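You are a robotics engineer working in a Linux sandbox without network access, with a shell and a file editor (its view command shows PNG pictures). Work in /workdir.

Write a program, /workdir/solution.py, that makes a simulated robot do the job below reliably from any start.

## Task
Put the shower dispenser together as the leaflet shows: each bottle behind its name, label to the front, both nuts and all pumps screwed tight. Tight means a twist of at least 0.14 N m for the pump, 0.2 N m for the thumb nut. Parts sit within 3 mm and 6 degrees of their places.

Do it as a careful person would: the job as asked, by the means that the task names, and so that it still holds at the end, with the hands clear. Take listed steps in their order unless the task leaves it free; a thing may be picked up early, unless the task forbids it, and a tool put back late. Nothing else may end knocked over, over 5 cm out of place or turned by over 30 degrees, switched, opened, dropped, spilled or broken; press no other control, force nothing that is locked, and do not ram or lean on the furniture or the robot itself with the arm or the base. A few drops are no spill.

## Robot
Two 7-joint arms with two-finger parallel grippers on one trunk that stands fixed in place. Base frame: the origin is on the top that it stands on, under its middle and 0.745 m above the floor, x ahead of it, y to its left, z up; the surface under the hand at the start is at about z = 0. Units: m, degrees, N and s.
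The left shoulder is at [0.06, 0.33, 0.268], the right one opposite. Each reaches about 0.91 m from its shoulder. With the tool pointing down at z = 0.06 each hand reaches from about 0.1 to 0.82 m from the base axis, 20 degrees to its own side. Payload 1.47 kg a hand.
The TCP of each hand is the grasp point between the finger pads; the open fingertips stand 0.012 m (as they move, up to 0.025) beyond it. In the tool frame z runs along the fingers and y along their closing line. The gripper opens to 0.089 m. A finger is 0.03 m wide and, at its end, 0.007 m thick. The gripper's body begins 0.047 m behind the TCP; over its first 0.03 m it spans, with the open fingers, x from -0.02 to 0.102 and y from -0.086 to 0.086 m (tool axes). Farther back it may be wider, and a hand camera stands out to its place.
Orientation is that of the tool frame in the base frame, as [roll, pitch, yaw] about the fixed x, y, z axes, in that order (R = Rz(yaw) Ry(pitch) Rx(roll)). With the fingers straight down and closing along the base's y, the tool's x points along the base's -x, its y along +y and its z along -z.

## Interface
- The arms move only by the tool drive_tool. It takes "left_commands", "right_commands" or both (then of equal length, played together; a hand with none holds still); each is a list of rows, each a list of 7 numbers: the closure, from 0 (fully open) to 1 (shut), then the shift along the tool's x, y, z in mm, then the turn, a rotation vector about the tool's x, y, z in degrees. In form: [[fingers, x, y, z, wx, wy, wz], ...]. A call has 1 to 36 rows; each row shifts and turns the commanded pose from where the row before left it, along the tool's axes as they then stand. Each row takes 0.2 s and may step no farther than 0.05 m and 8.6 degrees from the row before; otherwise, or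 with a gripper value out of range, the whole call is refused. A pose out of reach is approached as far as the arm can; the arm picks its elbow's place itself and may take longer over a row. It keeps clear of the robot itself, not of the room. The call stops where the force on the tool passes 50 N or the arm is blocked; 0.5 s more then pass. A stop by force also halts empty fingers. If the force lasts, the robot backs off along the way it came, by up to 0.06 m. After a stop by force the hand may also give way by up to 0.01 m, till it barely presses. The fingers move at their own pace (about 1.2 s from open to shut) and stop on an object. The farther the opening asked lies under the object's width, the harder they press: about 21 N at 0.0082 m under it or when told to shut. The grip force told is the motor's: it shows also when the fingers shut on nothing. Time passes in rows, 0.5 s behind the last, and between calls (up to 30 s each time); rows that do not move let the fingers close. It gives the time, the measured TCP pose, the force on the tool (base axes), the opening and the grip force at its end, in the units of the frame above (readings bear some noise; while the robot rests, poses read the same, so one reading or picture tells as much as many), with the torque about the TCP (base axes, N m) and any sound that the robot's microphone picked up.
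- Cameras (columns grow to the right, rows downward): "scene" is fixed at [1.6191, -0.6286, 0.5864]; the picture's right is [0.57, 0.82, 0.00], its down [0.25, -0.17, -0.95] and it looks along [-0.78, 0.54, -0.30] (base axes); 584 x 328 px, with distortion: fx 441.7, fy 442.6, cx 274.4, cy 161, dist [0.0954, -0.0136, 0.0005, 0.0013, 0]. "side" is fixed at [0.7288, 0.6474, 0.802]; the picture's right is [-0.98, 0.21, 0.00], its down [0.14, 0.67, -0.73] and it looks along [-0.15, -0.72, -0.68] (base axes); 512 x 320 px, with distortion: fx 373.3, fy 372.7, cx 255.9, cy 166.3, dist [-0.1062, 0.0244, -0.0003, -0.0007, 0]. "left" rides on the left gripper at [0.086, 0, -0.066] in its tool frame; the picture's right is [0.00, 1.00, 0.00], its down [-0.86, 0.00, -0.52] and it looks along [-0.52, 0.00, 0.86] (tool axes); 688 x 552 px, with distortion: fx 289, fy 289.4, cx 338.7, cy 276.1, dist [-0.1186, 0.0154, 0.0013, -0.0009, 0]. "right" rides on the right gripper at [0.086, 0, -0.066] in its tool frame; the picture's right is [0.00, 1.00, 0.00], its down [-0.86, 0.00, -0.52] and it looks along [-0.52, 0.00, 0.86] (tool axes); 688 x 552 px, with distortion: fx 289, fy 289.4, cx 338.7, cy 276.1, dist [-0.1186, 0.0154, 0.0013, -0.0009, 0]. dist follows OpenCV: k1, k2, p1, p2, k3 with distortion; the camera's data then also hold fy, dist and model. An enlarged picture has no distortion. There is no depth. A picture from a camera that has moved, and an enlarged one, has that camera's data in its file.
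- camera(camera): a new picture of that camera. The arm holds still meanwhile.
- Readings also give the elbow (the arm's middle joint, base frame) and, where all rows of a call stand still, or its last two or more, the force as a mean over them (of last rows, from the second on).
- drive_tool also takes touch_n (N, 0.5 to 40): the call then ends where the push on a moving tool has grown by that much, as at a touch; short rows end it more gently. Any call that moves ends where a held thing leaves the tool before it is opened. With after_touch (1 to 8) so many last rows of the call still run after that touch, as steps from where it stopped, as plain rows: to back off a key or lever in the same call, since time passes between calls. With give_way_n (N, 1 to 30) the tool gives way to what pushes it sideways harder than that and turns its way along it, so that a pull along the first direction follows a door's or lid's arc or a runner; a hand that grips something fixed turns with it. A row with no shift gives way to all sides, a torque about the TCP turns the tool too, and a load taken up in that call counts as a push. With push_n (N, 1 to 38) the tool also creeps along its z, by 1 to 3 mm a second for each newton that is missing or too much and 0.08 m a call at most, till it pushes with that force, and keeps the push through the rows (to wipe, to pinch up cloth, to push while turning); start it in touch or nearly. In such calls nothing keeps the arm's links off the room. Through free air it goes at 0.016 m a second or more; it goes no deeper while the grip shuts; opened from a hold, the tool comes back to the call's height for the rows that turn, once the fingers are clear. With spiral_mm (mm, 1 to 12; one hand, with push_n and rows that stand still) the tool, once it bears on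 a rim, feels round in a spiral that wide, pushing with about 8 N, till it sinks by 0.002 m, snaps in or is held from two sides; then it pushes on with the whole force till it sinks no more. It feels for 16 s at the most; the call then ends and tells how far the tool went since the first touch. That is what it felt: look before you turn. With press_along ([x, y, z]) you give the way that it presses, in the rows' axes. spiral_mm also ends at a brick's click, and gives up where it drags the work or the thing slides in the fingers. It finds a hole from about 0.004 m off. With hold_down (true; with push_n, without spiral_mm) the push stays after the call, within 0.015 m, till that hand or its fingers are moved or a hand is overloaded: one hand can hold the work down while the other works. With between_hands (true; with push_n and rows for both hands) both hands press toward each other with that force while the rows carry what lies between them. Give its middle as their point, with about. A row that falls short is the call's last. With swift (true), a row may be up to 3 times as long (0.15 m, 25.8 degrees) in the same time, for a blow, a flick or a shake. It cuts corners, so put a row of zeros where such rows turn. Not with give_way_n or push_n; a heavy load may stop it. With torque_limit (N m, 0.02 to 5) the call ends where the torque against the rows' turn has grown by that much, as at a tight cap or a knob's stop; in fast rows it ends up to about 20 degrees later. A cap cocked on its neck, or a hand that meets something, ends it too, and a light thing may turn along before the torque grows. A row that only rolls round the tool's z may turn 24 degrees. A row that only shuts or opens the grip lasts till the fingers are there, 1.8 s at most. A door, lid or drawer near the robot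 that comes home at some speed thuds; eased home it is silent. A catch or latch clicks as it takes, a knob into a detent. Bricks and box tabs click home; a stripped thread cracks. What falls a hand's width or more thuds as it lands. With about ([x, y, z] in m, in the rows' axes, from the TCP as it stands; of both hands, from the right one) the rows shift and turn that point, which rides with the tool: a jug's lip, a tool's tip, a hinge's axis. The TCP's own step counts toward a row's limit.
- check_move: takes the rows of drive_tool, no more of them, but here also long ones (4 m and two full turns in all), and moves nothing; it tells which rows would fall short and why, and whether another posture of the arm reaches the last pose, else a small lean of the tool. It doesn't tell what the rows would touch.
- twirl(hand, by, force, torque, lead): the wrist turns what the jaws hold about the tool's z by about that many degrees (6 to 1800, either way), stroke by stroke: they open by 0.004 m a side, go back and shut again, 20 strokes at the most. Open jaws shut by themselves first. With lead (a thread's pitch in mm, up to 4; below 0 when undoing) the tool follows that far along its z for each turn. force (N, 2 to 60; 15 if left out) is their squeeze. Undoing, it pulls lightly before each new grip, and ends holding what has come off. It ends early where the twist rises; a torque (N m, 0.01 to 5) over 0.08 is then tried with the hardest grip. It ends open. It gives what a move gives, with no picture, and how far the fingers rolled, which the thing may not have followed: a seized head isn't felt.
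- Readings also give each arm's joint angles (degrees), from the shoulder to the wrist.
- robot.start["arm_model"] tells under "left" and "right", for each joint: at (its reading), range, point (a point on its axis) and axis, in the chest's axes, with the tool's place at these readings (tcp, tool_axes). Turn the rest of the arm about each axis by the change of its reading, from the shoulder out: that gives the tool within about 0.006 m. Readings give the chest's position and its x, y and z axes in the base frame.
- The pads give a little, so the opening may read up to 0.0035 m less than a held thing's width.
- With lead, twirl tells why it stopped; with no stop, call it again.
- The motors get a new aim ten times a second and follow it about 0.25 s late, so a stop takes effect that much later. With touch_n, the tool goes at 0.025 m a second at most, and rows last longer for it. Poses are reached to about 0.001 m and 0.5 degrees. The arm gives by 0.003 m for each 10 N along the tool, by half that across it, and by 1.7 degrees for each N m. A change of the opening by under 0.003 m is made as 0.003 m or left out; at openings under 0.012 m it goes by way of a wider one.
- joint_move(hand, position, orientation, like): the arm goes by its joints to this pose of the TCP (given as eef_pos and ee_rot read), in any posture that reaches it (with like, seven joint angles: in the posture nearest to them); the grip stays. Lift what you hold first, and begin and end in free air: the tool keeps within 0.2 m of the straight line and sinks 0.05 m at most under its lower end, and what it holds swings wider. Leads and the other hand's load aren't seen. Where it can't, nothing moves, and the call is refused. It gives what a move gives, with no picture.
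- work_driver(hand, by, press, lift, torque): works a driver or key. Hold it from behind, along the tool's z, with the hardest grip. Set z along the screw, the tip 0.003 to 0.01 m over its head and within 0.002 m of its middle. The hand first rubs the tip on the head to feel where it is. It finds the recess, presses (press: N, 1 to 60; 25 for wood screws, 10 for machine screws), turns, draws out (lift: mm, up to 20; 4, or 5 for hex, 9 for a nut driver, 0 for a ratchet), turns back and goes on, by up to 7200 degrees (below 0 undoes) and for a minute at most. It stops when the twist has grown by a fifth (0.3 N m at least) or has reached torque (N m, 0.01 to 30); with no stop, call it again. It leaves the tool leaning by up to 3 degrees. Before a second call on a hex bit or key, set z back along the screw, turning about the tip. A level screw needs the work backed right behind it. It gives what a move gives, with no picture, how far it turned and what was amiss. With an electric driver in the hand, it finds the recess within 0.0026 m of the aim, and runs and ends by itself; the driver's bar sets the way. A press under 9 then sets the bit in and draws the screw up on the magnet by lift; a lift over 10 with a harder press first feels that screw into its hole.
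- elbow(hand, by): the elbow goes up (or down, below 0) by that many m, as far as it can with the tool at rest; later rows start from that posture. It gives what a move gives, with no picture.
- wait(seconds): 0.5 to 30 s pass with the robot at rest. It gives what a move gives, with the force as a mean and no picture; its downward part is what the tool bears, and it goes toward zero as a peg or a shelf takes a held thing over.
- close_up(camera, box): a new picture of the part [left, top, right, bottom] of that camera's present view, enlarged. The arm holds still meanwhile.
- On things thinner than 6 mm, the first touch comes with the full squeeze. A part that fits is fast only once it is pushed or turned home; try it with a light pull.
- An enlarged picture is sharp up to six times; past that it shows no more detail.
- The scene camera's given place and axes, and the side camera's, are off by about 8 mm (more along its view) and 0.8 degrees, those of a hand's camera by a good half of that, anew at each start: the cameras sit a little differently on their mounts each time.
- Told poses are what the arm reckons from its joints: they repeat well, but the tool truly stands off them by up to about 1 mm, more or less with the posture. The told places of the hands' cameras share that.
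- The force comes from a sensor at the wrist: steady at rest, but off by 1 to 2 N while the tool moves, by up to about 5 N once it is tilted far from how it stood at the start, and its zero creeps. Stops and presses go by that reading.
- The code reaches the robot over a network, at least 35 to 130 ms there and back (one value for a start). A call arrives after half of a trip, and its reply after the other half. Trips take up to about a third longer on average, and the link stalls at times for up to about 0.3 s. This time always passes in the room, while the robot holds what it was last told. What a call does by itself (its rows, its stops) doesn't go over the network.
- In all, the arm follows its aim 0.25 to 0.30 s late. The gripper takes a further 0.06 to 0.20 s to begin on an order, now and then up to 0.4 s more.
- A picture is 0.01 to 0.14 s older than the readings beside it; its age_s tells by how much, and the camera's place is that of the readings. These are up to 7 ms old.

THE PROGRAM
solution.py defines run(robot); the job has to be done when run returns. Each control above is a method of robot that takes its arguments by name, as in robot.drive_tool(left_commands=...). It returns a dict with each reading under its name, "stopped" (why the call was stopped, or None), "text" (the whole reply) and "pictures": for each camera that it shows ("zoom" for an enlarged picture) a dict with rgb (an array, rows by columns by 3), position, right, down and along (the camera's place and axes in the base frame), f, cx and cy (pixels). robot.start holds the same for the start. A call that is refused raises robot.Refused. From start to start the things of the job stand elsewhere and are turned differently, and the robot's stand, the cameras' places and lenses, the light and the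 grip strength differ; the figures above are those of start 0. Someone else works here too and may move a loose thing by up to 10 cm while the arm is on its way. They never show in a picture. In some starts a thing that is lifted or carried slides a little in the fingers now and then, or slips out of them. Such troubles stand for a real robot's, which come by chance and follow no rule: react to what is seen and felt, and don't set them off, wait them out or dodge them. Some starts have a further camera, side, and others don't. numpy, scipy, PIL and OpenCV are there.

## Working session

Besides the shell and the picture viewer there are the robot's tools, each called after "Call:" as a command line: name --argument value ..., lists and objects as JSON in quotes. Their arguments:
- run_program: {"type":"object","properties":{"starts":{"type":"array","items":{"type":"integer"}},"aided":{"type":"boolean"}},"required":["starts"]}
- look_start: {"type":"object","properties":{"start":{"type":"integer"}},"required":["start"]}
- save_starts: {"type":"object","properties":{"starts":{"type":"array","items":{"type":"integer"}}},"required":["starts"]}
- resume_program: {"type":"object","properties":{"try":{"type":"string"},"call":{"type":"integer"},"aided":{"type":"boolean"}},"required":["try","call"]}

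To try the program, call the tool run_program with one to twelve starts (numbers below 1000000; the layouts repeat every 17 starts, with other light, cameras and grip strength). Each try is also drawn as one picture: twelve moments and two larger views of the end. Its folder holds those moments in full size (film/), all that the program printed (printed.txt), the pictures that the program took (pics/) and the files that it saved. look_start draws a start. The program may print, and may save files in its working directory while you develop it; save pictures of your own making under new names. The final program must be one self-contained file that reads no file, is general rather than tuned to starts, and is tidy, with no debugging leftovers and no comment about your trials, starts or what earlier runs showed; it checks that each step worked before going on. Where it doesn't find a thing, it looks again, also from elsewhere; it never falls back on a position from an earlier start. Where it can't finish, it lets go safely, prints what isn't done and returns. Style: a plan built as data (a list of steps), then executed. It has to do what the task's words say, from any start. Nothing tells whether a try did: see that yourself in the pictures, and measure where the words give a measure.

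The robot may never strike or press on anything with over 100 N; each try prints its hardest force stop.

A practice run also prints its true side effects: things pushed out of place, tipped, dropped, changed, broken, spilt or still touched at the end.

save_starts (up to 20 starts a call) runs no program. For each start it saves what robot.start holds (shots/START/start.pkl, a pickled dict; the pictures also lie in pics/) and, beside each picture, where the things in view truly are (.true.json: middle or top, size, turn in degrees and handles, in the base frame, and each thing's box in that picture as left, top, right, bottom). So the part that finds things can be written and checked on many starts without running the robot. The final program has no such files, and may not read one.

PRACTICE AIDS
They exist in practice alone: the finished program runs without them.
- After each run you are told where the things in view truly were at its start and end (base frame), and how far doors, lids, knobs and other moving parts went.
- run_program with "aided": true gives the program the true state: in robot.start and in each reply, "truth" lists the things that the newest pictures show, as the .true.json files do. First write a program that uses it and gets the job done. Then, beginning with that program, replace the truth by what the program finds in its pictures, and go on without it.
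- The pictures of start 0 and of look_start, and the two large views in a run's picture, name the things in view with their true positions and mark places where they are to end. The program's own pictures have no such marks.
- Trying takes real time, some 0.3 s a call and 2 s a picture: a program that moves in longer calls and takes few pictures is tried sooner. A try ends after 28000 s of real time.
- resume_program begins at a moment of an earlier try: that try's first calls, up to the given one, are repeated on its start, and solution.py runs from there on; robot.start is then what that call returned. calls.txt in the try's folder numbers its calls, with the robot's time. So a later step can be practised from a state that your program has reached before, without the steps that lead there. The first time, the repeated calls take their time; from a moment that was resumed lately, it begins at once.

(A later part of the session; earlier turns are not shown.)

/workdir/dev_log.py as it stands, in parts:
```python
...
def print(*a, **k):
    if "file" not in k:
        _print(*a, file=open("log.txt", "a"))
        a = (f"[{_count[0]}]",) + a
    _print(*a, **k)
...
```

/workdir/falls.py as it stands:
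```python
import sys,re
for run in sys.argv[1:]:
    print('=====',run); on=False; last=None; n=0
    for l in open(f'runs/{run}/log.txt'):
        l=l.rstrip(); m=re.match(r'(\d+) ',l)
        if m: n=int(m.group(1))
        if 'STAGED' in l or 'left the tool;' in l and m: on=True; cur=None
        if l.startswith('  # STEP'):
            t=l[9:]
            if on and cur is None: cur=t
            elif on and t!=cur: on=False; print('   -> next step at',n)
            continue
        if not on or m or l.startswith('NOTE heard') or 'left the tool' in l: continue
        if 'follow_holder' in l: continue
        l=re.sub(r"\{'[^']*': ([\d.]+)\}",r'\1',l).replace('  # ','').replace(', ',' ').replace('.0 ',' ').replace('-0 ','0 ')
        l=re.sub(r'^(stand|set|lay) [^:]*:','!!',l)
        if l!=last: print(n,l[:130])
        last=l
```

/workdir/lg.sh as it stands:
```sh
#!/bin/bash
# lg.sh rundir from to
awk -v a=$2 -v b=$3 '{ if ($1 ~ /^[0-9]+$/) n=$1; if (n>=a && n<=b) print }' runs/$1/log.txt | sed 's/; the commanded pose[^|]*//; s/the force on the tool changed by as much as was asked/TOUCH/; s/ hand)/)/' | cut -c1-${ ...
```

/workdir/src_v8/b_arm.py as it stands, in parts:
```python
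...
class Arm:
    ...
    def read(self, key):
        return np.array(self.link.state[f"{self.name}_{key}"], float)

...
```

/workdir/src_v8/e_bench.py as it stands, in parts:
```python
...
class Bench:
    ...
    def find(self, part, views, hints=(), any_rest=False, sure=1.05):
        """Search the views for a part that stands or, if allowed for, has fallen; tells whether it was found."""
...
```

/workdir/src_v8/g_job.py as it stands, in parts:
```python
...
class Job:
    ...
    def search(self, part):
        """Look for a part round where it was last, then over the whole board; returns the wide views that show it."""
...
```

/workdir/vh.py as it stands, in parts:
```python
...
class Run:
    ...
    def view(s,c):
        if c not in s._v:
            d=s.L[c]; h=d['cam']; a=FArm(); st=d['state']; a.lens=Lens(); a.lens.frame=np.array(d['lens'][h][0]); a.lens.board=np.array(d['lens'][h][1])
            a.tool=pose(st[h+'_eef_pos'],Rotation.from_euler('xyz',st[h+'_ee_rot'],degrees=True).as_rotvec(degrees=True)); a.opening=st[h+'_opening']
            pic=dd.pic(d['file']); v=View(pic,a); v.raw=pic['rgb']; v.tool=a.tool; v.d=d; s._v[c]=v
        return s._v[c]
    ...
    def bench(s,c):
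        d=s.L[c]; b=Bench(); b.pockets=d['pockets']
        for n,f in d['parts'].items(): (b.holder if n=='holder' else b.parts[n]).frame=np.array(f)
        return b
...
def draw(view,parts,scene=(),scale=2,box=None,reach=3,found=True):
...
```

```bash
cd /workdir && cat > t60.py <<'EOF'
import glob,re,collections
tot=0; C=collections.Counter()
for f in sorted(glob.glob('runs/*/log.txt')):
    step=None; ev=[]
    lines=open(f).read().split('\n')
    for i,l in enumerate(lines):
        if l.startswith('  # STEP'): step=l[9:]
        if re.match(r'\d+ ',l) and ('left the tool' in l or 'slipped' in l):
            ev.append((step,l.split()[0],re.search(r'\[[^\]]*\]',l[l.find('  ')+1:]).group(0)))
    tot+=1
    if ev: print(f.split('/')[1],[(s and s[:22],c,p) for s,c,p in ev])
print(tot)
EOF
python3 t60.py | cut -c1-330
```

```text
019_start12 [(None, '109', '[0.6423, 0.0755, 0.0682]')]
019_start18 [(None, '41', '[0.4697, -0.13, 0.1697]')]
019_start19 [(None, '41', '[0.4696, -0.1301, 0.17]')]
019_start8 [(None, '42', '[0.4931, -0.13, 0.3044]')]
025_start23 [('stand the shampoo bott', '54', '[0.2627, -0.1756, 0.17]'), ('lay the locking bar ov', '123', '[0.4964, -0.0458, 0.1904]'), ('set thumb nut 2 on its', '212', '[0.5968, 0.1019, 0.1514]')]
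026_start10 [('stand the shower gel b', '124', '[0.4473, -0.1794, 0.2168]')]
027_start40 [('set thumb nut 1 on its', '117', '[0.5884, 0.1281, 0.0712]')]
028_start10 [('stand the hand soap bo', '133', '[0.5336, -0.3498, 0.1701]'), ('stand the hand soap bo', '150', '[0.4984, -0.1498, 0.3045]')]
029_start10 [('stand the hand soap bo', '106', '[0.6091, -0.5245, 0.069]'), ('set thumb nut 2 on its', '515', '[0.5755, -0.1317, 0.2012]'), ('set thumb nut 2 on its', '545', '[0.575, -0.1616, 0.0677]'), ('set thumb nut 2 on its', '574', '[0.5746, -0.1601, 0.2028]')]
029_start8 [('stand the shampoo bott', '48', '[0.5606, -0.2877, 0.1703]')]
033_start4 [('stand the hand soap bo', '170', '[0.6506, -0.3447, 0.1698]')]
033_start8 [('lay the locking bar ov', '128', '[0.5808, 0.0952, 0.164]'), ('lay the locking bar ov', '178', '[0.6548, -0.0311, 0.1572]'), ('set thumb nut 1 on its', '212', '[0.5835, 0.014, 0.2052]'), ('set thumb nut 1 on its', '284', '[0.5785, -0.2422, 0.0671]')]
034_start8 [('set thumb nut 2 on its', '125', '[0.5652, 0.1494, 0.1641]')]
035_start2 [('set thumb nut 1 on its', '226', '[0.6187, 0.1735, 0.0487]')]
036_start19 [('stand the hand soap bo', '78', '[0.6657, -0.2395, 0.1693]')]
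036_start23 [('stand the hand soap bo', '84', '[0.2853, -0.2798, 0.17]'), ('set thumb nut 2 on its', '311', '[0.4041, -0.1242, 0.188]')]
036_start4 [('stand the hand soap bo', '84', '[0.5489, -0.0576, 0.3042]'), ('set thumb nut 1 on its', '382', '[0.5598, 0.0024, 0.2045]')]
037_start52 [('set thumb nut 2 on its', '169', '[0.5533, 0.2727, 0.0687]')]
042_start61 [('stand the hand soap bo', '77', '[0.6141, -0.3254, 0.2766]'), ('stand the hand soap bo', '175', '[0.4996, -0.2607, 0.2023]'), ('stand the hand soap bo', '230', '[0.4612, -0.1545, 0.3026]'), ('stand the hand soap bo', '255', '[0.4587, -0.2166, 0.269]')]
042_start62 [('stand the shower gel b', '61', '[0.4854, -0.1087, 0.3043]'), ('lay the locking bar ov', '116', '[0.6537, 0.0202, 0.0698]')]
043_start66 [('stand the shower gel b', '206', '[0.5139, -0.0879, 0.304]'), ('stand the hand soap bo', '315', '[0.6557, -0.1751, 0.158]'), ('stand the hand soap bo', '344', '[0.6482, -0.1714, 0.2471]'), ('stand the hand soap bo', '373', '[0.697, -0.2163, 0.0913]')]
043_start69 [('stand the hand soap bo', '133', '[0.6511, -0.3206, 0.3605]'), ('stand the hand soap bo', '161', '[0.6305, -0.3439, 0.0725]')]
043_start77 [('stand the shower gel b', '105', '[0.4453, -0.1437, 0.1981]')]
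043_start78 [('lay the locking bar ov', '205', '[0.6049, -0.0286, 0.0701]'), ('set thumb nut 2 on its', '294', '[0.4724, 0.0915, 0.197]'), ('set thumb nut 2 on its', '367', '[0.5745, -0.1306, 0.0656]'), ('set thumb nut 2 on its', '542', '[0.5588, -0.1154, 0.2015]')]
109
```

```bash
cd /workdir && python3 falls.py 043_start66 | tail -42; python3 falls.py 043_start69 | tail -40
```

```text
861 find pump 2 False 0.24 None
871 find pump 2 False 0.26 None
871 !! the pump 2 is not to be found
880 find pump 2 False 0.12 None
888 find pump 2 False 0.17 None
899 find pump 2 False 0.3 None
909 find pump 2 False 0.38 None
909 !! the pump 2 is not to be found
918 find pump 2 False 0.21 None
926 find pump 2 False 0.16 None
937 find pump 2 False 0.28 None
948 find pump 2 False 0.48 None
948 !! the pump 2 is not to be found
948 GAVE UP set pump 2 on its thread
   -> next step at 948
957 STAGED FALL of pump 3 [0.374 0.173 0.286]
967 find pump 3 True 0.24 ('at' [87.3 229.4 95.6 -13.8 11.4 67.0])
979 find pump 3 True 0.19 [-0.1 -0.1 0.6 -0.5 0.1 -0.8]
981 recheck pump 3 0.94 0.94 [-0.1 0.3 0 0.2 -0.1 0.4]
983 !! the fingers met something on the way to the pump 3
993 find pump 3 True 0.94 ('at' [87.5 229.5 95.9 -14.2 11.2 66.6])
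1005 find pump 3 True 0.29 [-0.1 0 0.3 -0.4 0.2 -0.7]
1007 recheck pump 3 0.73 0.73 [0.6 -0.5 0.1 0.1 0.2 0.2]
1009 !! the fingers met something on the way to the pump 3
1019 find pump 3 True 0.95 ('at' [87.4 229.3 95.8 -14.1 11.1 66.6])
1032 find pump 3 True 0.33 [-0.2 -0.2 0.6 -0.1 0.3 -0.1]
1034 recheck pump 3 0.92 0.92 [0.4 -0.1 0.1 0 -0.1 0.2]
1036 !! the fingers met something on the way to the pump 3
1046 find pump 3 True 0.95 ('at' [87.6 229.3 95.7 -14.2 11.3 67.0])
1059 find pump 3 True 0.86 [-0.1 0 0.5 -0.1 0.2 -0.2]
1061 recheck pump 3 0.95 0.95 [-0.3 0.6 -0.1 0.2 -0.2 0.3]
1063 !! the fingers met something on the way to the pump 3
1072 find pump 3 True 0.94 ('at' [87.4 229.5 95.7 -13.9 11.3 67.2])
1084 find pump 3 True 0.3 [-0.2 -0.3 0.7 -0.4 0.2 -0.5]
1086 recheck pump 3 0.74 0.74 [1 0 0.2 0.1 0.2 0.2]
1088 !! the fingers met something on the way to the pump 3
1098 find pump 3 True 0.95 ('at' [87.7 229.5 95.9 -14.2 11.5 67.4])
1111 find pump 3 True 0.89 [-0.2 -0.1 0.4 -0.1 -0.1 -0.1]
1113 recheck pump 3 0.92 0.92 [0.1 -0.2 0 0 -0.1 0.1]
1115 !! the fingers met something on the way to the pump 3
1116 GAVE UP set pump 3 on its thread
   -> next step at 1116
342 recheck pump 1 0.96 0.96 [0.2 0 0 0 0 -0.4]
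342 recheck pump 2 0.95 0.95 [0.1 -0.2 -0.1 0 0 -0.6]
342 recheck pump 3 0.87 0.87 [0 -0.3 0.1 0 0 -0.5]
345 recheck thumb nut 2 0.92 0.92 [0.4 -0.8 0 0 0 -0.3]
351 in_fingers thumb nut 2 None 0.26 [-0.2 -0.1 0.3 -0.2 -0.2 0.0]
356 recheck thumb nut 2 0.83 0.83 [0.1 -0.6 0.3 0 0 -0.0]
   -> next step at 356
386 STAGED FALL of pump 2 [0.536 0.195 0.296]
395 find pump 2 True 0.46 ('at' [40.4 228.6 44.5 -59.7 19.7 5.6])
407 find pump 2 True 0.14 [-0.8 -1.7 0.2 -1.3 0.5 25.1]
407 recheck pump 3 0.82 0.82 [0.1 -0.1 0.1 0 0 0.4]
409 recheck pump 2 0.88 0.88 [0.8 -0.6 0.4 0 0 -0.0]
411 !! the fingers met something on the way to the pump 2
420 find pump 2 True 0.48 ('at' [41.1 228.1 44.7 -59.7 25.4 14.2])
432 find pump 2 True 0.29 [-0.5 -1.1 0.2 0 -0.1 10.2]
432 recheck pump 3 0.86 0.86 [-0.2 0.1 0 0 0 0.2]
435 recheck pump 2 0.68 0.68 [0.1 0 0.1 0.2 -0.1 -0.1]
437 !! the fingers met something on the way to the pump 2
446 find pump 2 True 0.06 ('at' [41.6 228 44.6 -59.5 25.4 14.0])
458 find pump 2 True 0.01 [-0.9 -0.7 0.3 -0.1 0.3 10.1]
458 recheck pump 3 0.87 0.87 [-0.1 -0.1 0 0 0 0.1]
460 recheck pump 2 0.86 0.86 [0.7 -0.5 0.2 0 0 0.0]
462 !! the fingers met something on the way to the pump 2
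471 find pump 2 True 0.09 ('at' [41.4 228.1 44.5 -59.8 25.5 14.0])
483 find pump 2 True 0.19 [-0.8 -0.9 0.3 0.5 0.2 14.7]
483 recheck pump 3 0.88 0.88 [0.2 0.2 0 0 0 0.0]
486 recheck pump 2 0.63 0.63 [0.4 -0.5 -0.3 0.1 0 -0.1]
488 !! the fingers met something on the way to the pump 2
497 find pump 2 True 0.08 ('at' [41.8 227.9 44.3 -59.9 25.2 13.8])
509 find pump 2 True 0.03 [-0.8 -0.9 0.5 0.4 0.2 10.0]
509 recheck pump 3 0.86 0.86 [-0.2 -0.2 0 0 0 0.1]
511 recheck pump 2 0.88 0.88 [0.5 -0.3 0.2 0 0.1 -0.0]
513 !! the fingers met something on the way to the pump 2
522 find pump 2 True 0.23 ('at' [41.7 228.1 44 -59.6 25.5 13.1])
534 find pump 2 True 0.15 [-0.8 -1.2 0.4 -0.2 0 15.0]
534 recheck pump 3 0.88 0.88 [0.1 0.1 0 0 0 -0.0]
537 recheck pump 2 0.61 0.61 [0.3 -0.4 -0.2 0 -0.1 -0.0]
539 !! the fingers met something on the way to the pump 2
540 GAVE UP set pump 2 on its thread
   -> next step at 540
```

```bash
cd /workdir && for c in 982 1008 1035 1062; do ./lg.sh 043_start66 $c $((c+1)) 200 | grep -v '#'; done; for c in 410 436 461 487; do ./lg.sh 043_start69 $c $((c+1)) 200| grep -v '#'; done
cat > t61.py <<'EOF'
from vh import *
ims=[]
for run,c,name in [('043_start66',981,'pump 3'),('043_start69',409,'pump 2'),('043_start71',184,'locking bar'),('043_start77',208,'locking bar')]:
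    R=Run(run); b=R.bench(c); im=draw(R.view(c),[b.parts[name]],scale=1,found=False); ims.append(im)
cv2.imwrite('v/a.png',np.vstack([np.hstack(ims[:2]),np.hstack(ims[2:])]))
EOF
python3 t61.py
```

```text
982 2047 l drive 2  [0.3412, 0.2217, 0.2031] [-174.7, -6.1, -67.5] F [1.1, 1.1, -0.9] M [-0.18, 0.15, -0.04] op 0.0479 0.0 j [53, -30, -25, -25] 
983 2051 l drive 16 {'touch_n': 5.0} [0.3491, 0.2176, 0.1483] [-174.8, -6.0, -67.5] F [1.3, 0.8, 0.1] M [-0.14, 0.19, -0.04] op 0.0479 0.1 j [53, -34, -28, -26] stopped in row 14 (left): TOUCH
set pump 3 on its thread: the fingers met something on the way to the pump 3
1008 2096 l drive 2  [0.3417, 0.223, 0.2035] [174.2, 6.6, 112.0] F [1.1, 0.8, -0.9] M [-0.15, 0.15, -0.04] op 0.0479 0.1 j [-37, 47, 47, 93] 
1009 2099 l drive 16 {'touch_n': 5.0} [0.3492, 0.2192, 0.1485] [174.4, 6.5, 112.1] F [1.1, 1.3, -0.1] M [-0.09, 0.25, -0.07] op 0.0479 0.6 j [-38, 57, 55, 91] stopped in row 14 (left): TOUCH
set pump 3 on its thread: the fingers met something on the way to the pump 3
1035 2140 l drive 2  [0.3531, 0.1961, 0.2048] [174.8, -13.3, 114.2] F [1.5, 0.8, -0.9] M [-0.09, 0.23, 0.04] op 0.0482 0.1 j [-23, 50, 13, 128] 
1036 2144 l drive 15 {'touch_n': 5.0} [0.3525, 0.2123, 0.1451] [174.6, -13.7, 114.6] F [1.0, 0.7, 0.1] M [-0.07, 0.24, 0.04] op 0.0482 0.2 j [-26, 54, 12, 130] stopped in row 15 (left): TOUCH
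set pump 3 on its thread: the fingers met something on the way to the pump 3
1062 2183 l drive 2  [0.3418, 0.2218, 0.203] [-175.0, -6.4, -66.8] F [1.7, 0.8, -0.4] M [-0.12, 0.24, -0.05] op 0.0482 0.1 j [30, -10, -6, -40] 
1063 2186 l drive 15 {'touch_n': 5.0} [0.3489, 0.2184, 0.1483] [-175.1, -6.3, -66.8] F [1.2, 1.5, -0.1] M [-0.16, 0.27, -0.05] op 0.0482 0.3 j [30, -11, -7, -41] stopped in row 13 (left): TOUCH
set pump 3 on its thread: the fingers met something on the way to the pump 3
410 691 l drive 2  [0.5491, 0.2742, 0.134] [-179.8, -5.2, 75.2] F [0.4, -0.6, 0.3] M [0.09, 0.05, 0.01] op 0.022 0.1 j [9, -1, -7, 88] 
411 694 l drive 15 {'touch_n': 5.0} [0.55, 0.2783, 0.0882] [-179.8, -5.2, 75.2] F [0.7, -1.0, 0.3] M [0.16, 0.1, 0.01] op 0.022 0.0 j [9, -1, -7, 88] stopped in row 12 (left): TOUCH
set pump 2 on its thread: the fingers met something on the way to the pump 2
436 746 l drive 2  [0.5755, 0.2818, 0.1309] [164.2, -4.6, -104.2] F [0.2, -0.7, 0.5] M [0.12, 0.02, -0.03] op 0.022 0.0 j [12, -8, 6, -104] 
437 749 l drive 16 {'touch_n': 5.0} [0.5636, 0.2809, 0.0904] [164.1, -4.6, -104.2] F [-0.7, -0.9, 1.0] M [0.06, 0.12, 0.02] op 0.0224 1.1 j [12, -8, 6, -104] stopped in row 11 (left): TOUCH
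set pump 2 on its thread: the fingers met something on the way to the pump 2
461 800 l drive 2  [0.549, 0.2735, 0.1344] [-180.0, -4.9, 74.6] F [0.2, -0.7, -0.2] M [0.12, 0.03, 0.0] op 0.022 0.0 j [7, 2, -7, 88] 
462 803 l drive 16 {'touch_n': 5.0} [0.5502, 0.2774, 0.0872] [-179.9, -5.0, 74.6] F [-0.1, -1.4, 0.0] M [0.22, 0.0, 0.0] op 0.022 0.1 j [7, 1, -8, 88] stopped in row 13 (left): TOUCH
set pump 2 on its thread: the fingers met something on the way to the pump 2
487 855 l drive 2  [0.5758, 0.2813, 0.1305] [164.0, -4.9, -104.9] F [0.7, -0.9, -0.1] M [0.15, 0.11, -0.04] op 0.022 0.0 j [8, -4, 4, -103] 
488 858 l drive 15 {'touch_n': 5.0} [0.5644, 0.2809, 0.0905] [163.9, -4.9, -104.8] F [-0.9, -1.9, 0.6] M [0.19, 0.12, -0.03] op 0.0224 0.7 j [7, -3, 4, -103] stopped in row 11 (left): TOUCH
set pump 2 on its thread: the fingers met something on the way to the pump 2
```

View /workdir/v/a.png

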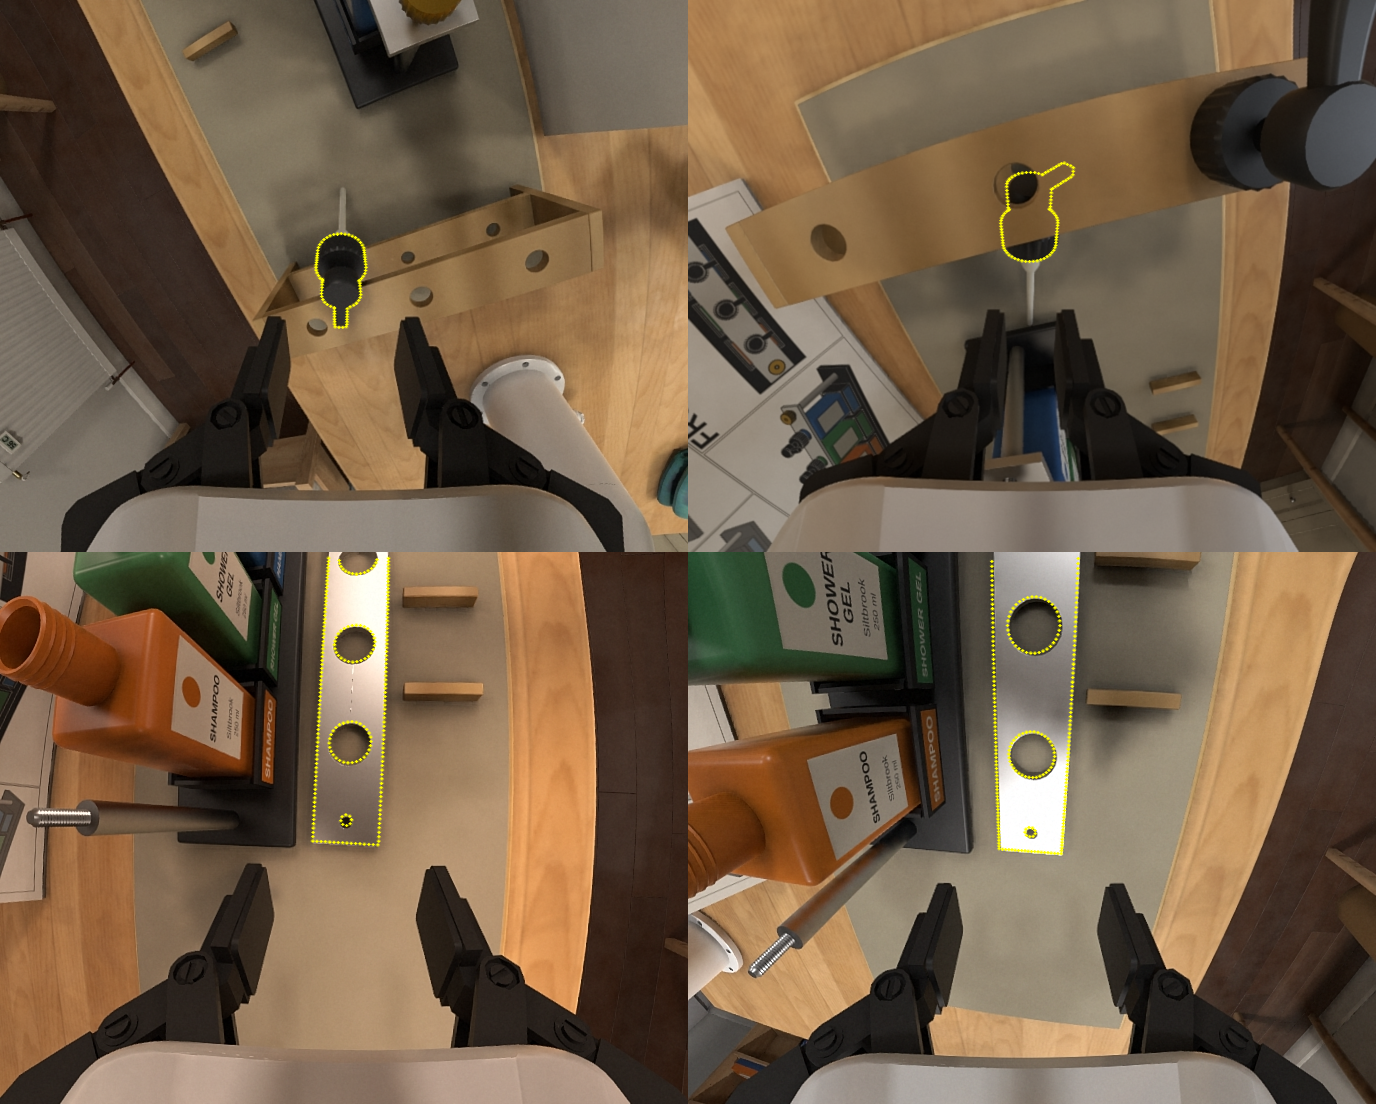

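```bash
cd /workdir && for f in runs/*/log.txt; do awk -v r=${f:5:11} '/STEP lay/{on=1} /STEP set thumb nut 1/{if(k)print r,"  -> OK"; on=0;k=0} /^[0-9]+ /{n=$1} on&&/find locking bar/&&/at/{k++; if(k<3)print r,n,$0} on&&/^lay the locking/{m++; if(m<4) print r,n,"   !!",substr($0,36,80)}' $f; done | sed "s/  # find locking bar True {'locking bar': //" | cut -c1-140; grep -n -A12 '^SHAPES' src/d_sight.py; grep -n "bar" src/d_sight.py
```

```text
025_start23 123    !!  the right hand did not arrive (stopped in row 7 (right hand): the held thing le
025_start23 133 0.6} ('at', [138.8, 0.9, 12.1, 0.0, 0.0, -179.6])
025_start23   -> OK
026_start10 167    !!  the right hand did not arrive (the held thing left the tool)
026_start10 177 0.51} ('at', [103.4, -3.3, 8.7, -0.0, -0.0, 10.9])
026_start10   -> OK
026_start6/ 131    !!  the right hand did not arrive (the held thing left the tool)
026_start6/ 141 0.62} ('at', [73.9, -0.4, 0.3, -0.0, 0.0, -179.0])
026_start6/ 141    !!  no hand can get at the locking bar
026_start6/ 141    !!  no hand can get at the locking bar
026_start6/   -> OK
026_start8/ 96    !!  the right hand did not arrive (the held thing left the tool)
026_start8/ 106 0.61} ('at', [136.9, 1.0, 11.5, 0.0, 0.0, -0.3])
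026_start8/   -> OK
028_start10 219    !!  the right hand did not arrive (the held thing left the tool)
028_start10 229 0.61} ('at', [140.8, 0.4, 11.7, 0.0, 0.0, -0.7])
028_start10   -> OK
028_start8/ 96    !!  the right hand did not arrive (the held thing left the tool)
028_start8/ 106 0.96} ('at', [65.0, 5.0, 5.7, 0.0, 16.1, -0.0])
028_start8/ 124    !!  the left hand did not arrive (out of reach)
028_start8/ 133    !!  the left hand did not arrive (stopped in row 4 (left hand): the force on the to
028_start8/ 153 0.59} ('at', [67.5, 5.0, 0.9, -0.0, 0.0, -180.0])
029_start10 171    !!  the right hand did not arrive (the held thing left the tool)
029_start10 181 1.0} ('at', [142.1, 0.9, 12.0, 0.0, 0.0, -0.1])
029_start10   -> OK
029_start8/ 112    !!  the right hand did not arrive (the held thing left the tool)
029_start8/ 122 0.14} ('at', [66.4, -0.5, 5.9, 24.0, -0.1, 178.1])
029_start8/ 137    !!  the fingers met something on the way to the locking bar
029_start8/ 147 0.96} ('at', [66.4, -0.3, 5.9, 24.1, -0.1, 178.0])
029_start8/ 154    !!  the fingers met something on the way to the locking bar
033_start8/ 96    !!  the right hand did not arrive (the held thing left the tool)
033_start8/ 106 0.11} ('at', [55.2, 2.2, 8.0, 0.1, 21.0, -0.0])
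033_start8/ 128    !!  the left hand did not arrive (stopped in row 5 (left hand): the held thing left
033_start8/ 142 0.96} ('at', [65.9, 22.6, 6.0, 0.0, 15.9, 0.0])
033_start8/ 178    !!  the right hand did not arrive (stopped in row 4 (right hand): the held thing le
033_start8/   -> OK
042_start60 112 0.11} ('at', [-1.6, -1.7, 125.6, 9.3, 6.1, -179.3])
042_start60 112    !!  the locking bar does not sit as it should
042_start60   -> OK
042_start62 116    !!  the left hand did not arrive (stopped in row 4 (left hand): the held thing left
042_start62 126 1.0} ('at', [140.4, 0.8, 11.6, 0.0, 0.0, 0.1])
042_start62   -> OK
043_start69 237    !!  the left hand did not arrive (the held thing left the tool)
043_start69 247 1.0} ('at', [139.7, 0.8, 12.2, -0.0, 0.0, 1.0])
043_start69   -> OK
043_start71 156    !!  the right hand did not arrive (the held thing left the tool)
043_start71 166 0.99} ('at', [82.3, 0.2, 0.2, -0.0, 0.0, -1.3])
043_start71 187    !!  the fingers did not close on the locking bar
043_start71 198 1.0} ('at', [73.7, 0.2, 0.2, 0.0, 0.0, 175.0])
043_start71 207    !!  the fingers did not close on the locking bar
043_start77 184    !!  the left hand did not arrive (the held thing left the tool)
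043_start77 194 0.98} ('at', [85.9, 0.8, 0.3, 0.0, 0.0, 0.3])
043_start77 211    !!  the fingers did not close on the locking bar
043_start77 224 0.99} ('at', [74.5, 1.2, 0.4, 0.0, -0.0, 176.3])
043_start77 234    !!  the fingers did not close on the locking bar
043_start78 205    !!  the right hand did not arrive (stopped in row 4 (right hand): the held thing le
043_start78 215 1.0} ('at', [141.5, 0.4, 11.9, 0.0, 0.0, 0.1])
043_start78   -> OK
80:SHAPES = {
81-    "holder": Shape([brick((-BASE_HALF[0], -BASE_HALF[1], 0), (*BASE_HALF, BASE_TOP), 0.002),
82-                     *[brick((-POCKET_HALF, y - POCKET_HALF, 0), (POCKET_HALF, y + POCKET_HALF, POCKET_TOP))
83-                       for y in POCKET_YS]]),
84-    "rack": Shape([*[brick((-RACK_HALF, RACK_ENDS[0], z - 0.006), (RACK_HALF, RACK_ENDS[1], z))
85-                     for z in (RACK_SHELF, RACK_TOP)], *[brick(*wall) for wall in SOLIDS["rack"][1:]]]),
86-    "neck": Shape([NECK], [MOUTH]),
87-    "bottle": Shape([brick((-BOTTLE_HALF, -BOTTLE_HALF, 0), (BOTTLE_HALF, BOTTLE_HALF, BOTTLE_SHOULDER), 0.0048), NECK],
88-                    [MOUTH, Rim(LABEL, (1, 0, 0), "pale")],
89-                    glossy=[(x, y, 0, -BOTTLE_HALF) for x, y in ((1, 0), (-1, 0), (0, 1), (0, -1))]),
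90-    "bar": Shape([brick((-BAR_HALF[0], -BAR_HALF[1], 0), (*BAR_HALF, BAR_THICK))],
91-                 [Rim(BAR_FACE), *[Rim(hole[::-1]) for hole in BAR_HOLES]], silhouette=False),
92-    "nut": Shape([drum(NUT_RADIUS, 0.005, NUT_HEIGHT), drum(0.007, 0, 0.005)],
90:    "bar": Shape([brick((-BAR_HALF[0], -BAR_HALF[1], 0), (*BAR_HALF, BAR_THICK))],
307:    "bar": (np.vstack([pairs((-0.018, 0.018), np.linspace(-0.13, 0.13, 8), 0.005),
316:HEARTS = {"holder": (0, 0, 0.01), "bottle": (0, 0, 0.06), "bar": (0, 0.035, 0.005), "nut": (0, 0, 0.009),
```

```bash
cd /workdir && ./lg.sh 033_start8 118 205 170 | grep -v "swift\|look_from\|follow_holder" | sed 's/ M \[[^]]*\]//' | head -60; grep -n "BAR_HOLES\|BAR_FACE" src/d_sight.py | head -4; cat dev_stage.py | head -40; cat dev_exp4.py | head -40
```

```text
118 camera left look_around<search
  # find locking bar True {'locking bar': 0.96} [1.0, 0.7, 0.2, -0.0, 0.2, 0.0]
  # recheck thumb nut 2 0.93 {'thumb nut 2': 0.93} [-0.1, -0.3, 0.1, -0.0, 0.0, -0.4]
120 236 l joint 0  [0.5959, 0.1259, 0.3201] [162.8, -24.9, -86.2] F [0.0, 0.5, -0.2] op 0.0619 0.1 j [-6, 23, 17, -75] 
121 237 l elbow 0 {'by': 0.2} [0.5959, 0.1258, 0.3201] [162.9, -24.9, -86.4] F [-0.3, 0.2, -0.3] op 0.0619 0.0 j [-6, 23, 17, -75] left hand out of
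122 239 l drive 8  [0.5961, 0.1271, 0.1081] [163.0, -24.3, -86.1] F [0.1, 0.4, 0.0] op 0.0619 0.0 j [-6, 21, 16, -85] 
123 camera left take<grasp_for_goal
  # recheck locking bar 0.89 {'locking bar': 0.89} [-0.5, -0.0, -0.2, 0.1, 0.1, 0.0]
124 240 l drive 2  [0.5937, 0.1236, 0.1049] [163.0, -24.3, -86.1] F [0.0, 0.8, -0.2] op 0.0619 0.1 j [-5, 21, 16, -85] 
125 244 l drive 16 {'touch_n': 5.0} [0.575, 0.095, 0.0431] [162.8, -24.3, -86.3] F [0.1, 0.7, 0.0] op 0.0619 0.0 j [-3, 22, 17, -86] 
126 246 l drive 1  [0.5753, 0.0952, 0.0434] [162.9, -24.3, -86.4] F [0.1, 0.8, -0.1] op 0.0447 27.6 j [-3, 22, 17, -86] 
127 247 l drive 4  [0.5754, 0.0953, 0.0731] [162.6, -24.1, -85.8] F [1.4, 0.5, -1.4] op 0.0447 27.3 j [-3, 22, 17, -84] 
128 249 l drive 14  [0.5808, 0.0952, 0.164] [164.2, -24.6, -87.0] F [0.0, 0.4, 0.1] op 0.0076 1.4 j [-5, 24, 17, -81] stopped in row 5 (left): the h
lay the locking bar over the necks: the left hand did not arrive (stopped in row 5 (left): the held thing left the tool
129 250 l drive 1  [0.5804, 0.0951, 0.1635] [164.1, -24.6, -87.0] F [-0.4, 0.2, -0.1] op 0.0221 0.1 j [-5, 24, 17, -81] 
130 252 l drive 5  [0.5959, 0.1205, 0.2169] [164.2, -24.6, -86.9] F [-0.3, 0.7, -0.2] op 0.0221 0.0 j [-6, 23, 17, -81] 
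  # STEP lay the locking bar over the necks
132 256 l joint 0  [0.2797, 0.2997, 0.4196] [-179.8, 0.0, -7.8] F [-0.1, 0.6, 0.0] op 0.0221 0.0 j [8, 0, 0, 0] 
134 261 r joint 0  [0.5509, -0.0947, 0.3197] [-179.8, 0.0, -109.4] F [-0.8, 0.1, -0.6] op 0.0888 0.1 j [25, 1, 0, 135] 
135 camera right look_around<search
137 camera right look_around<search
139 camera right look_around<search
141 270 r joint 0  [0.5008, -0.0097, 0.3195] [180.0, 0.2, 170.9] F [-0.7, -0.2, -0.4] op 0.0888 0.1 j [32, 5, -1, -134] 
142 camera right look_around<search
  # find locking bar True {'locking bar': 0.96} ('at', [65.9, 22.6, 6.0, 0.0, 15.9, 0.0])
  # recheck thumb nut 1 0.95 {'thumb nut 1': 0.95} [-0.8, -0.1, -0.0, -0.0, -0.0, -0.3]
  # recheck thumb nut 2 0.94 {'thumb nut 2': 0.94} [-0.7, 0.1, 0.0, 0.0, -0.0, 0.2]
144 280 r joint 0  [0.2997, -0.4196, 0.4004] [-179.9, 0.0, -20.5] F [-0.6, -0.3, -0.2] op 0.0888 0.1 j [-21, 0, 0, 0] 
146 284 l joint 0  [0.5874, 0.1218, 0.3195] [163.8, -5.1, -89.5] F [0.0, 0.3, 0.1] op 0.0619 0.0 j [10, 14, 2, -68] 
147 286 l drive 8  [0.6063, 0.1165, 0.113] [164.1, -4.8, -89.4] F [-0.2, 0.3, -0.1] op 0.0619 0.1 j [8, 13, 1, -71] 
148 camera left take<grasp_for_goal
  # recheck locking bar 0.99 {'locking bar': 0.99} [0.3, 0.4, -0.0, -0.1, 0.1, -0.0]
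149 287 l drive 2  [0.6059, 0.1159, 0.1079] [164.1, -4.8, -89.4] F [-0.1, 0.3, -0.1] op 0.0619 0.0 j [8, 13, 1, -71] 
150 291 l drive 16 {'touch_n': 5.0} [0.5857, 0.1097, 0.0409] [164.1, -4.8, -89.4] F [-0.4, 0.4, 0.2] op 0.0619 0.1 j [9, 14, 1, -71] 
151 293 l drive 1  [0.586, 0.1097, 0.041] [164.1, -4.8, -89.2] F [-0.5, 0.4, 0.4] op 0.0443 27.9 j [9, 14, 1, -70] 
152 294 l drive 4  [0.5857, 0.1101, 0.0713] [164.2, -4.7, -89.3] F [-0.1, 0.5, -1.0] op 0.0441 27.8 j [9, 14, 1, -70] 
153 296 l drive 5  [0.6568, 0.0879, 0.0927] [-179.9, -4.8, -90.7] F [0.2, 1.1, -0.5] op 0.0441 26.7 j [12, 12, -4, -68] 
154 camera left look_at_load<set_aside
  # in_fingers locking bar None {'locking bar': 0.75} [-1.7, 4.3, -25.9, 11.8, -0.9, -1.0]
155 298 l drive 4  [0.6565, 0.0919, 0.0808] [179.1, -16.8, -89.4] F [-0.8, 0.8, -0.5] op 0.0441 26.5 j [3, 18, 6, -77] 
156 301 l drive 13 {'touch_n': 3.0} [0.6568, 0.0909, 0.0475] [179.2, -16.6, -89.4] F [-0.5, 0.8, 0.5] op 0.0441 27.1 j [4, 18, 5, -77] stopped in row
157 302 l drive 1  [0.6569, 0.0909, 0.0475] [179.2, -16.6, -89.4] F [-0.2, 0.5, 0.4] op 0.0556 0.1 j [4, 18, 5, -77] 
158 304 l drive 4  [0.6567, 0.1085, 0.1047] [179.2, -16.6, -89.4] F [0.1, 0.7, 0.3] op 0.0556 0.0 j [1, 19, 6, -78] 
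160 308 l joint 0  [0.2799, 0.3001, 0.4199] [-180.0, 0.1, -7.7] F [0.0, 0.3, 0.4] op 0.0556 0.0 j [7, 0, 0, 0] 
162 313 r joint 0  [0.6337, -0.0959, 0.3201] [-179.8, -0.1, -112.7] F [-0.5, -0.5, -0.1] op 0.0888 0.0 j [24, -4, 2, 134] 
163 camera right look_around<search
165 camera right look_around<search
167 camera right look_around<search
169 camera right look_around<search
  # find locking bar True {'locking bar': 1.0} ('at', [141.3, -0.8, 11.5, 0.0, 0.0, -0.1])
171 327 r joint 0  [0.628, -0.0451, 0.3203] [179.9, 0.1, 89.7] F [-0.7, -0.3, 0.0] op 0.0619 0.2 j [26, 1, -1, -63] 
172 329 r drive 8  [0.6551, -0.0307, 0.1142] [-179.7, -0.1, 89.9] F [-0.9, -0.4, -0.3] op 0.0619 0.1 j [25, 2, -2, -62] 
173 camera right take<fit_part
  # recheck locking bar 0.98 {'locking bar': 0.98} [0.1, -0.3, 0.5, -0.0, -0.0, -0.0]
174 330 r drive 2  [0.6556, -0.0306, 0.11] [-179.7, -0.2, 89.9] F [-0.7, -0.2, 0.1] op 0.0619 0.1 j [25, 2, -2, -62] 
175 334 r drive 15 {'touch_n': 5.0} [0.6553, -0.0308, 0.04] [179.9, -0.3, 89.9] F [-0.8, -0.3, -0.2] op 0.0619 0.0 j [25, 2, -2, -62] 
176 336 r drive 1  [0.6551, -0.0309, 0.0399] [179.8, -0.3, 89.9] F [-0.9, -0.7, -0.1] op 0.0441 27.7 j [25, 2, -2, -62] 
177 338 r drive 4  [0.6555, -0.0311, 0.0697] [179.9, -0.3, 89.9] F [-0.9, -0.5, -1.4] op 0.0441 27.5 j [25, 3, -2, -62] 
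178 339 r drive 14  [0.6548, -0.0311, 0.1572] [-179.9, -0.2, 89.9] F [-0.6, -0.6, -0.3] op 0.0044 1.0 j [25, 3, -2, -62] stopped in row 4 (right): the
lay the locking bar over the necks: the right hand did not arrive (stopped in row 4 (right): the held thing left the tool
73:BAR_FACE = np.array([(x, y, 1) for x, y in ((-1, -1), (1, -1), (1, 1), (-1, 1))]) * (*BAR_HALF, BAR_THICK)
74:BAR_HOLES = [ring(0.014, BAR_THICK) + (0, y, 0) for y in POCKET_YS] + [ring(0.0036, BAR_THICK) + (0, y, 0) for y in POST_YS]
91:                 [Rim(BAR_FACE), *[Rim(hole[::-1]) for hole in BAR_HOLES]], silhouette=False),


# ==== dev only: stage a moved holder, nuts by the rack, and a pump caught at a wrong heading
def _variant(job): return int(abs(job.link.robot.start["left_eef_pos"][0]) * 1e4) % 3
def stage_holder(job):
    bench, hands = job.bench, job.hands
    post = apply(bench.holder.frame, (0, 0.122, 0.115)); arm = hands.nearest(post); hands.use(arm)
    tool = tool_pose(post, heading(bench.holder.frame) + 90); arm.set_opening(0.04)
    hands.travel(arm, raised(tool, 0.08)); arm.approach(tool, touch=5); arm.grip()
    shift = bench.holder.frame[:3, :3] @ [(0.025, -0.01, 0), (-0.02, 0.015, 0), (0.012, 0.0, 0)][_variant(job)]
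    arm.approach(pose(shift) @ arm.aim, touch=15); arm.grip(0.04); arm.move(raised(arm.aim, 0.08))
    print("STAGED holder shift", np.round(shift, 3).tolist())
def stage_nut(job, name, k):
    bench, hands = job.bench, job.hands; part = bench.parts[name]; real = part.frame
    for xy in [[(0.088, 0.252), (0.080, 0.243)], [(0.085, 0.258), (0.115, 0.247)], [(0.075, 0.245), (0.082, 0.261)]][_variant(job)][k:] + [(0.1, 0.24)]:
        target = pose(apply(bench.holder.frame, (*xy, 0)) - real[:3, 3]) @ real
        target = pose(apply(bench.rack.frame, (0.27 - xy[1], xy[0] - 0.045, 0) if heading(inverse(bench.holder.frame) @ bench.rack.frame) < 0 else (xy[1] - 0.27, 0.045 - xy[0], 0)) * (1, 1, 0) - real[:3, 3] * (1, 1, 0)) @ real
        part.frame = target; plan = hands.shifting_grasp(part, np.inf); part.frame = real
        before = pose(bench.holder.frame[:3, 1] * -0.035) @ target
        g = plan and hands.best_grasp(part, [before], [(0, plan.hold, plan.width)])
        if g: break
    else: return print("no staging for", name)
    hands.take(g); hands.carry(); hands.lower(feel=False); g.goal = target
    g.arm.approach(raised(g.place, 0.001), touch=8); hands.release(); bench.lose(part, real)
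    print("STAGED nut at", xy)
def stage_pump(job, name):
    bench, hands = job.bench, job.hands; part = bench.parts[name]
    g = hands.best_grasp(part, [bench.goal(part)]); hands.take(g); hands.carry(); job.seat(g)
    g.arm.drive([np.array([0, 0, 0.00003, 0, 0, 3.5])] * 4); hands.release(); bench.lose(part)
    print("STAGED pump turned in by 14 degrees")
_plan = []
for _s in PLAN:
    if _s[0].startswith("stand the shower"): _plan.append(("stage", stage_holder))
    if _s[0].startswith("set thumb nut"): _plan.append(("stage", stage_nut, _s[2], NUTS.index(_s[2])))
    if _s[0].startswith(("set pump 1", "set pump 2")): _plan.append(("stage", stage_pump, _s[2]))
    _plan.append(_s)
PLAN = _plan
ATTEMPTS = 4

MODE = "back"
def run(robot):
    job = Job.__new__(Job); link = job.link = Link(robot); arm = Arm(link, "left"); arm.closure = 1.0
    part = Part("pump 2", "pump", "black", upright((0.5167, -0.0303, 0.1731 - hold_of("pump", 0)[2, 3]), -2.3))
    def say(tag, r=None):
        t = link.act("camera", camera="left")["truth"]
        print(tag, r, round(part.screwed), arm.position[2], round(tool_yaw(arm.tool), 1), "Fz", arm.read("contact_force")[2], "Mz", arm.read("moment")[2], [x.get("yaw") for x in t if x["name"].startswith(("pump", "shower gel")) and abs(x["centre"][1] + 0.03) < 0.02])
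    say("start")
    if MODE == "press":
        arm.drive([np.zeros(6)] * 5, push_n=5); say("pressed")
    room = 185
    if MODE == "back":
        arm.drive([np.array([0, 0, 0, 0, 0, -5.0])] * 6 + [np.zeros(6)]); say("back")
        part.frame = part.frame @ pose(turn=(0, 0, 30)); room = 215
    for k in range(6):
        fast = int(np.clip(654 - part.screwed, 0, room) // 18)
        snug = job.twist(arm, part, [18] * fast + [4] * int((room - 18 * fast) // 4), torque_limit=0.12)
        say("stroke", snug)
        if snug: break
        room = job.grip_for_stroke(arm, part)
    arm.grip(0.045)
```

```bash
cd /workdir && grep -n "leant" runs/04[23]_*/log.txt runs/03[3-7]_*/log.txt | grep -v NOTE | sed 's/ M \[[^]]*\]//; s/runs.//; s/log.txt:[0-9]*://' | cut -c1-300 | head -30; ./lg.sh 043_start67 530 543 200 | sed 's/ M \[[^]]*\]//'
```

```text
043_start63/310 638 l drive 10  [0.6081, 0.0133, 0.0525] [-160.4, 2.7, -7.2] F [-0.3, 0.9, -0.1] op 0.0329 25.3 j [38, -3, -14, 33] the left upper arm leant on something, up to 5 N
043_start63/311 640 l drive 7 {'touch_n': 3.0} [0.6082, 0.0132, 0.0427] [-159.9, 2.5, -6.7] F [0.0, 1.0, 0.2] op 0.0329 25.2 j [38, -3, -14, 34] the left upper arm leant on something, up to 13 N | stopped in row 7 (left hand): the force on the tool changed by as much as was asked; the commanded pose
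043_start63/312 642 l drive 1  [0.6081, 0.013, 0.0432] [-159.9, 2.5, -6.7] F [0.0, 1.1, 0.3] op 0.0441 0.0 j [38, -3, -14, 34] the left upper arm leant on something, up to 11 N
043_start63/313 643 l drive 4  [0.6078, -0.0071, 0.0989] [-160.0, 2.5, -6.7] F [-0.3, 1.0, 0.1] op 0.0441 0.1 j [39, -3, -14, 33] the left upper arm leant on something, up to 11 N
043_start63/314 646 l drive 11 {'swift': 1.0} [0.6004, 0.0853, 0.3191] [-180.0, 0.2, 110.5] F [-0.4, -0.2, -0.3] op 0.0887 0.0 j [37, -19, 8, 130] the left upper arm leant on something, up to 7 N
043_start67/465 921 r drive 16 {'touch_n': 5.0} [0.6866, -0.0462, 0.0379] [-180.0, 5.1, 166.1] F [-0.5, -0.2, 0.8] op 0.0216 0.1 j [10, 25, -28, -127] the right upper arm leant on something, up to 15 N
043_start67/466 922 r drive 1  [0.6862, -0.0465, 0.0378] [-179.9, 5.2, 166.2] F [-0.9, -0.8, 1.1] op 0.0115 28.1 j [10, 25, -28, -127] the right upper arm leant on something, up to 14 N
043_start67/467 923 r drive 1  [0.6858, -0.0462, 0.0368] [-179.9, 5.3, 166.2] F [-0.6, 0.0, 0.8] op 0.0255 0.0 j [10, 25, -29, -127] the right upper arm leant on something, up to 12 N
043_start67/468 925 r drive 5  [0.6803, -0.0442, 0.0974] [180.0, 5.2, 166.2] F [-0.6, -0.1, 0.5] op 0.0255 0.0 j [9, 26, -27, -128] the right upper arm leant on something, up to 12 N
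043_start67/539 1128 r drive 2  [0.7287, -0.0879, 0.0976] [-160.1, 5.7, -12.5] F [-0.9, -0.7, 0.4] op 0.0483 0.0 j [10, 9, 15, 21] the right upper arm leant on something, up to 7 N
043_start67/540 1132 r drive 15 {'touch_n': 5.0} [0.7231, -0.0619, 0.0498] [-160.0, 5.2, -12.0] F [-0.7, -0.6, 0.5] op 0.0483 0.0 j [12, 9, 15, 21] the right upper arm leant on something, up to 62 N | hardest press of base, trunk or arm so far: 52 N | stops so far: 1 | stopped in row 15 (right hand)
043_start67/541 1134 r drive 5  [0.7242, -0.0834, 0.1054] [-160.0, 5.3, -12.0] F [-0.6, -0.7, 0.5] op 0.0483 0.1 j [10, 9, 15, 21] the right upper arm leant on something, up to 18 N | hardest press of base, trunk or arm so far: 52 N | stops so far: 1
035_start2/166 290 l joint 0  [0.5083, 0.4961, 0.3601] [179.5, -57.0, -89.6] F [0.3, -0.2, -0.5] op 0.0328 27.2 j [-62, 28, 36, -118] the left upper arm leant on something, up to 4 N
035_start2/170 299 l drive 26 {'touch_n': 3.0} [0.5081, 0.4973, 0.054] [179.9, -56.8, -89.6] F [0.4, -0.1, -0.3] op 0.0328 28.6 j [-58, 22, 27, -140] the left upper arm leant on something, up to 5 N
035_start2/173 308 l drive 4  [0.5086, 0.4974, 0.0851] [179.9, -56.8, -90.0] F [0.1, -0.1, -0.4] op 0.0328 28.0 j [-58, 23, 28, -138] the left upper arm leant on something, up to 4 N
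036_start19/189 338 l joint 0  [0.5249, 0.4766, 0.3595] [-179.9, -57.0, -110.1] F [0.5, -0.6, 0.3] op 0.0328 21.2 j [-56, 48, 16, -113] the left upper arm leant on something, up to 6 N
036_start19/190 339 l elbow 0 {'by': 0.2} [0.5251, 0.4757, 0.3601] [-179.8, -56.8, -110.2] F [0.4, -0.4, -0.1] op 0.0328 21.3 j [-52, 38, 22, -117] left hand out of reach, approached as far as the arm can: row 1 | the left upper arm leant on something, up to 4 N
036_start19/191 342 l drive 9  [0.5619, 0.4873, 0.1766] [-179.9, -56.8, -110.1] F [0.5, -0.3, 0.0] op 0.0328 20.9 j [-50, 33, 14, -129] the left upper arm leant on something, up to 19 N
530 camera right look_from<look_around
  # find pump 3 True {'pump 3': 0.87} ('at', [201.1, 26.1, 8.0, -55.4, 87.6, -66.8])
531 1089 r drive 3 {'swift': 1.0} [0.62, -0.028, 0.3203] [179.9, 0.1, 163.2] F [-0.6, -0.5, 0.6] op 0.0883 0.0 j [17, 25, -16, -129] 
532 camera right look_from<look_around
533 close_up right look_from<look_around
534 1094 r drive 19 {'swift': 1.0} [0.6717, -0.1551, 0.32] [179.9, 0.2, -119.1] F [-0.6, -0.6, 0.7] op 0.0883 0.1 j [25, -18, 12, 130] 
535 camera right look_from<look_around
536 close_up right look_from<look_around
  # find pump 3 True {'pump 3': 0.24} [-0.6, -1.0, -0.5, 0.3, 0.3, -1.0]
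537 1126 r drive 10 {'swift': 1.0} [0.7269, -0.0892, 0.1028] [-160.1, 5.0, -13.5] F [-0.7, -0.7, 0.6] op 0.0483 0.0 j [9, 8, 15, 22] 
538 camera right take<grasp_for_goal
  # recheck pump 3 0.72 {'pump 3': 0.72} [0.7, -0.1, 0.2, -0.7, -1.0, -0.0]
NOTE the right upper arm leant on something, up to 7 N
539 1128 r drive 2  [0.7287, -0.0879, 0.0976] [-160.1, 5.7, -12.5] F [-0.9, -0.7, 0.4] op 0.0483 0.0 j [10, 9, 15, 21] the right upper arm leant on something, up to 7 N
NOTE the right upper arm leant on something, up to 62 N | hardest press of base, trunk or arm so far: 52 N | stops so far: 1 | stopped in row 15 (right han
540 1132 r drive 15 {'touch_n': 5.0} [0.7231, -0.0619, 0.0498] [-160.0, 5.2, -12.0] F [-0.7, -0.6, 0.5] op 0.0483 0.0 j [12, 9, 15, 21] the right upper arm leant on something, u
set pump 3 on its thread: the fingers met something on the way to the pump 3
NOTE the right upper arm leant on something, up to 18 N | hardest press of base, trunk or arm so far: 52 N | stops so far: 1
541 1134 r drive 5  [0.7242, -0.0834, 0.1054] [-160.0, 5.3, -12.0] F [-0.6, -0.7, 0.5] op 0.0483 0.1 j [10, 9, 15, 21] the right upper arm leant on something, up to 18 N | harde
  # STEP set pump 3 on its thread
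542 1136 r drive 10 {'swift': 1.0} [0.6598, -0.1288, 0.3201] [179.9, 0.0, -116.4] F [-0.9, -0.4, 0.6] op 0.0883 0.0 j [27, -18, 11, 130] hardest press of base, trunk or arm so fa
543 camera right look_from<look_around
```

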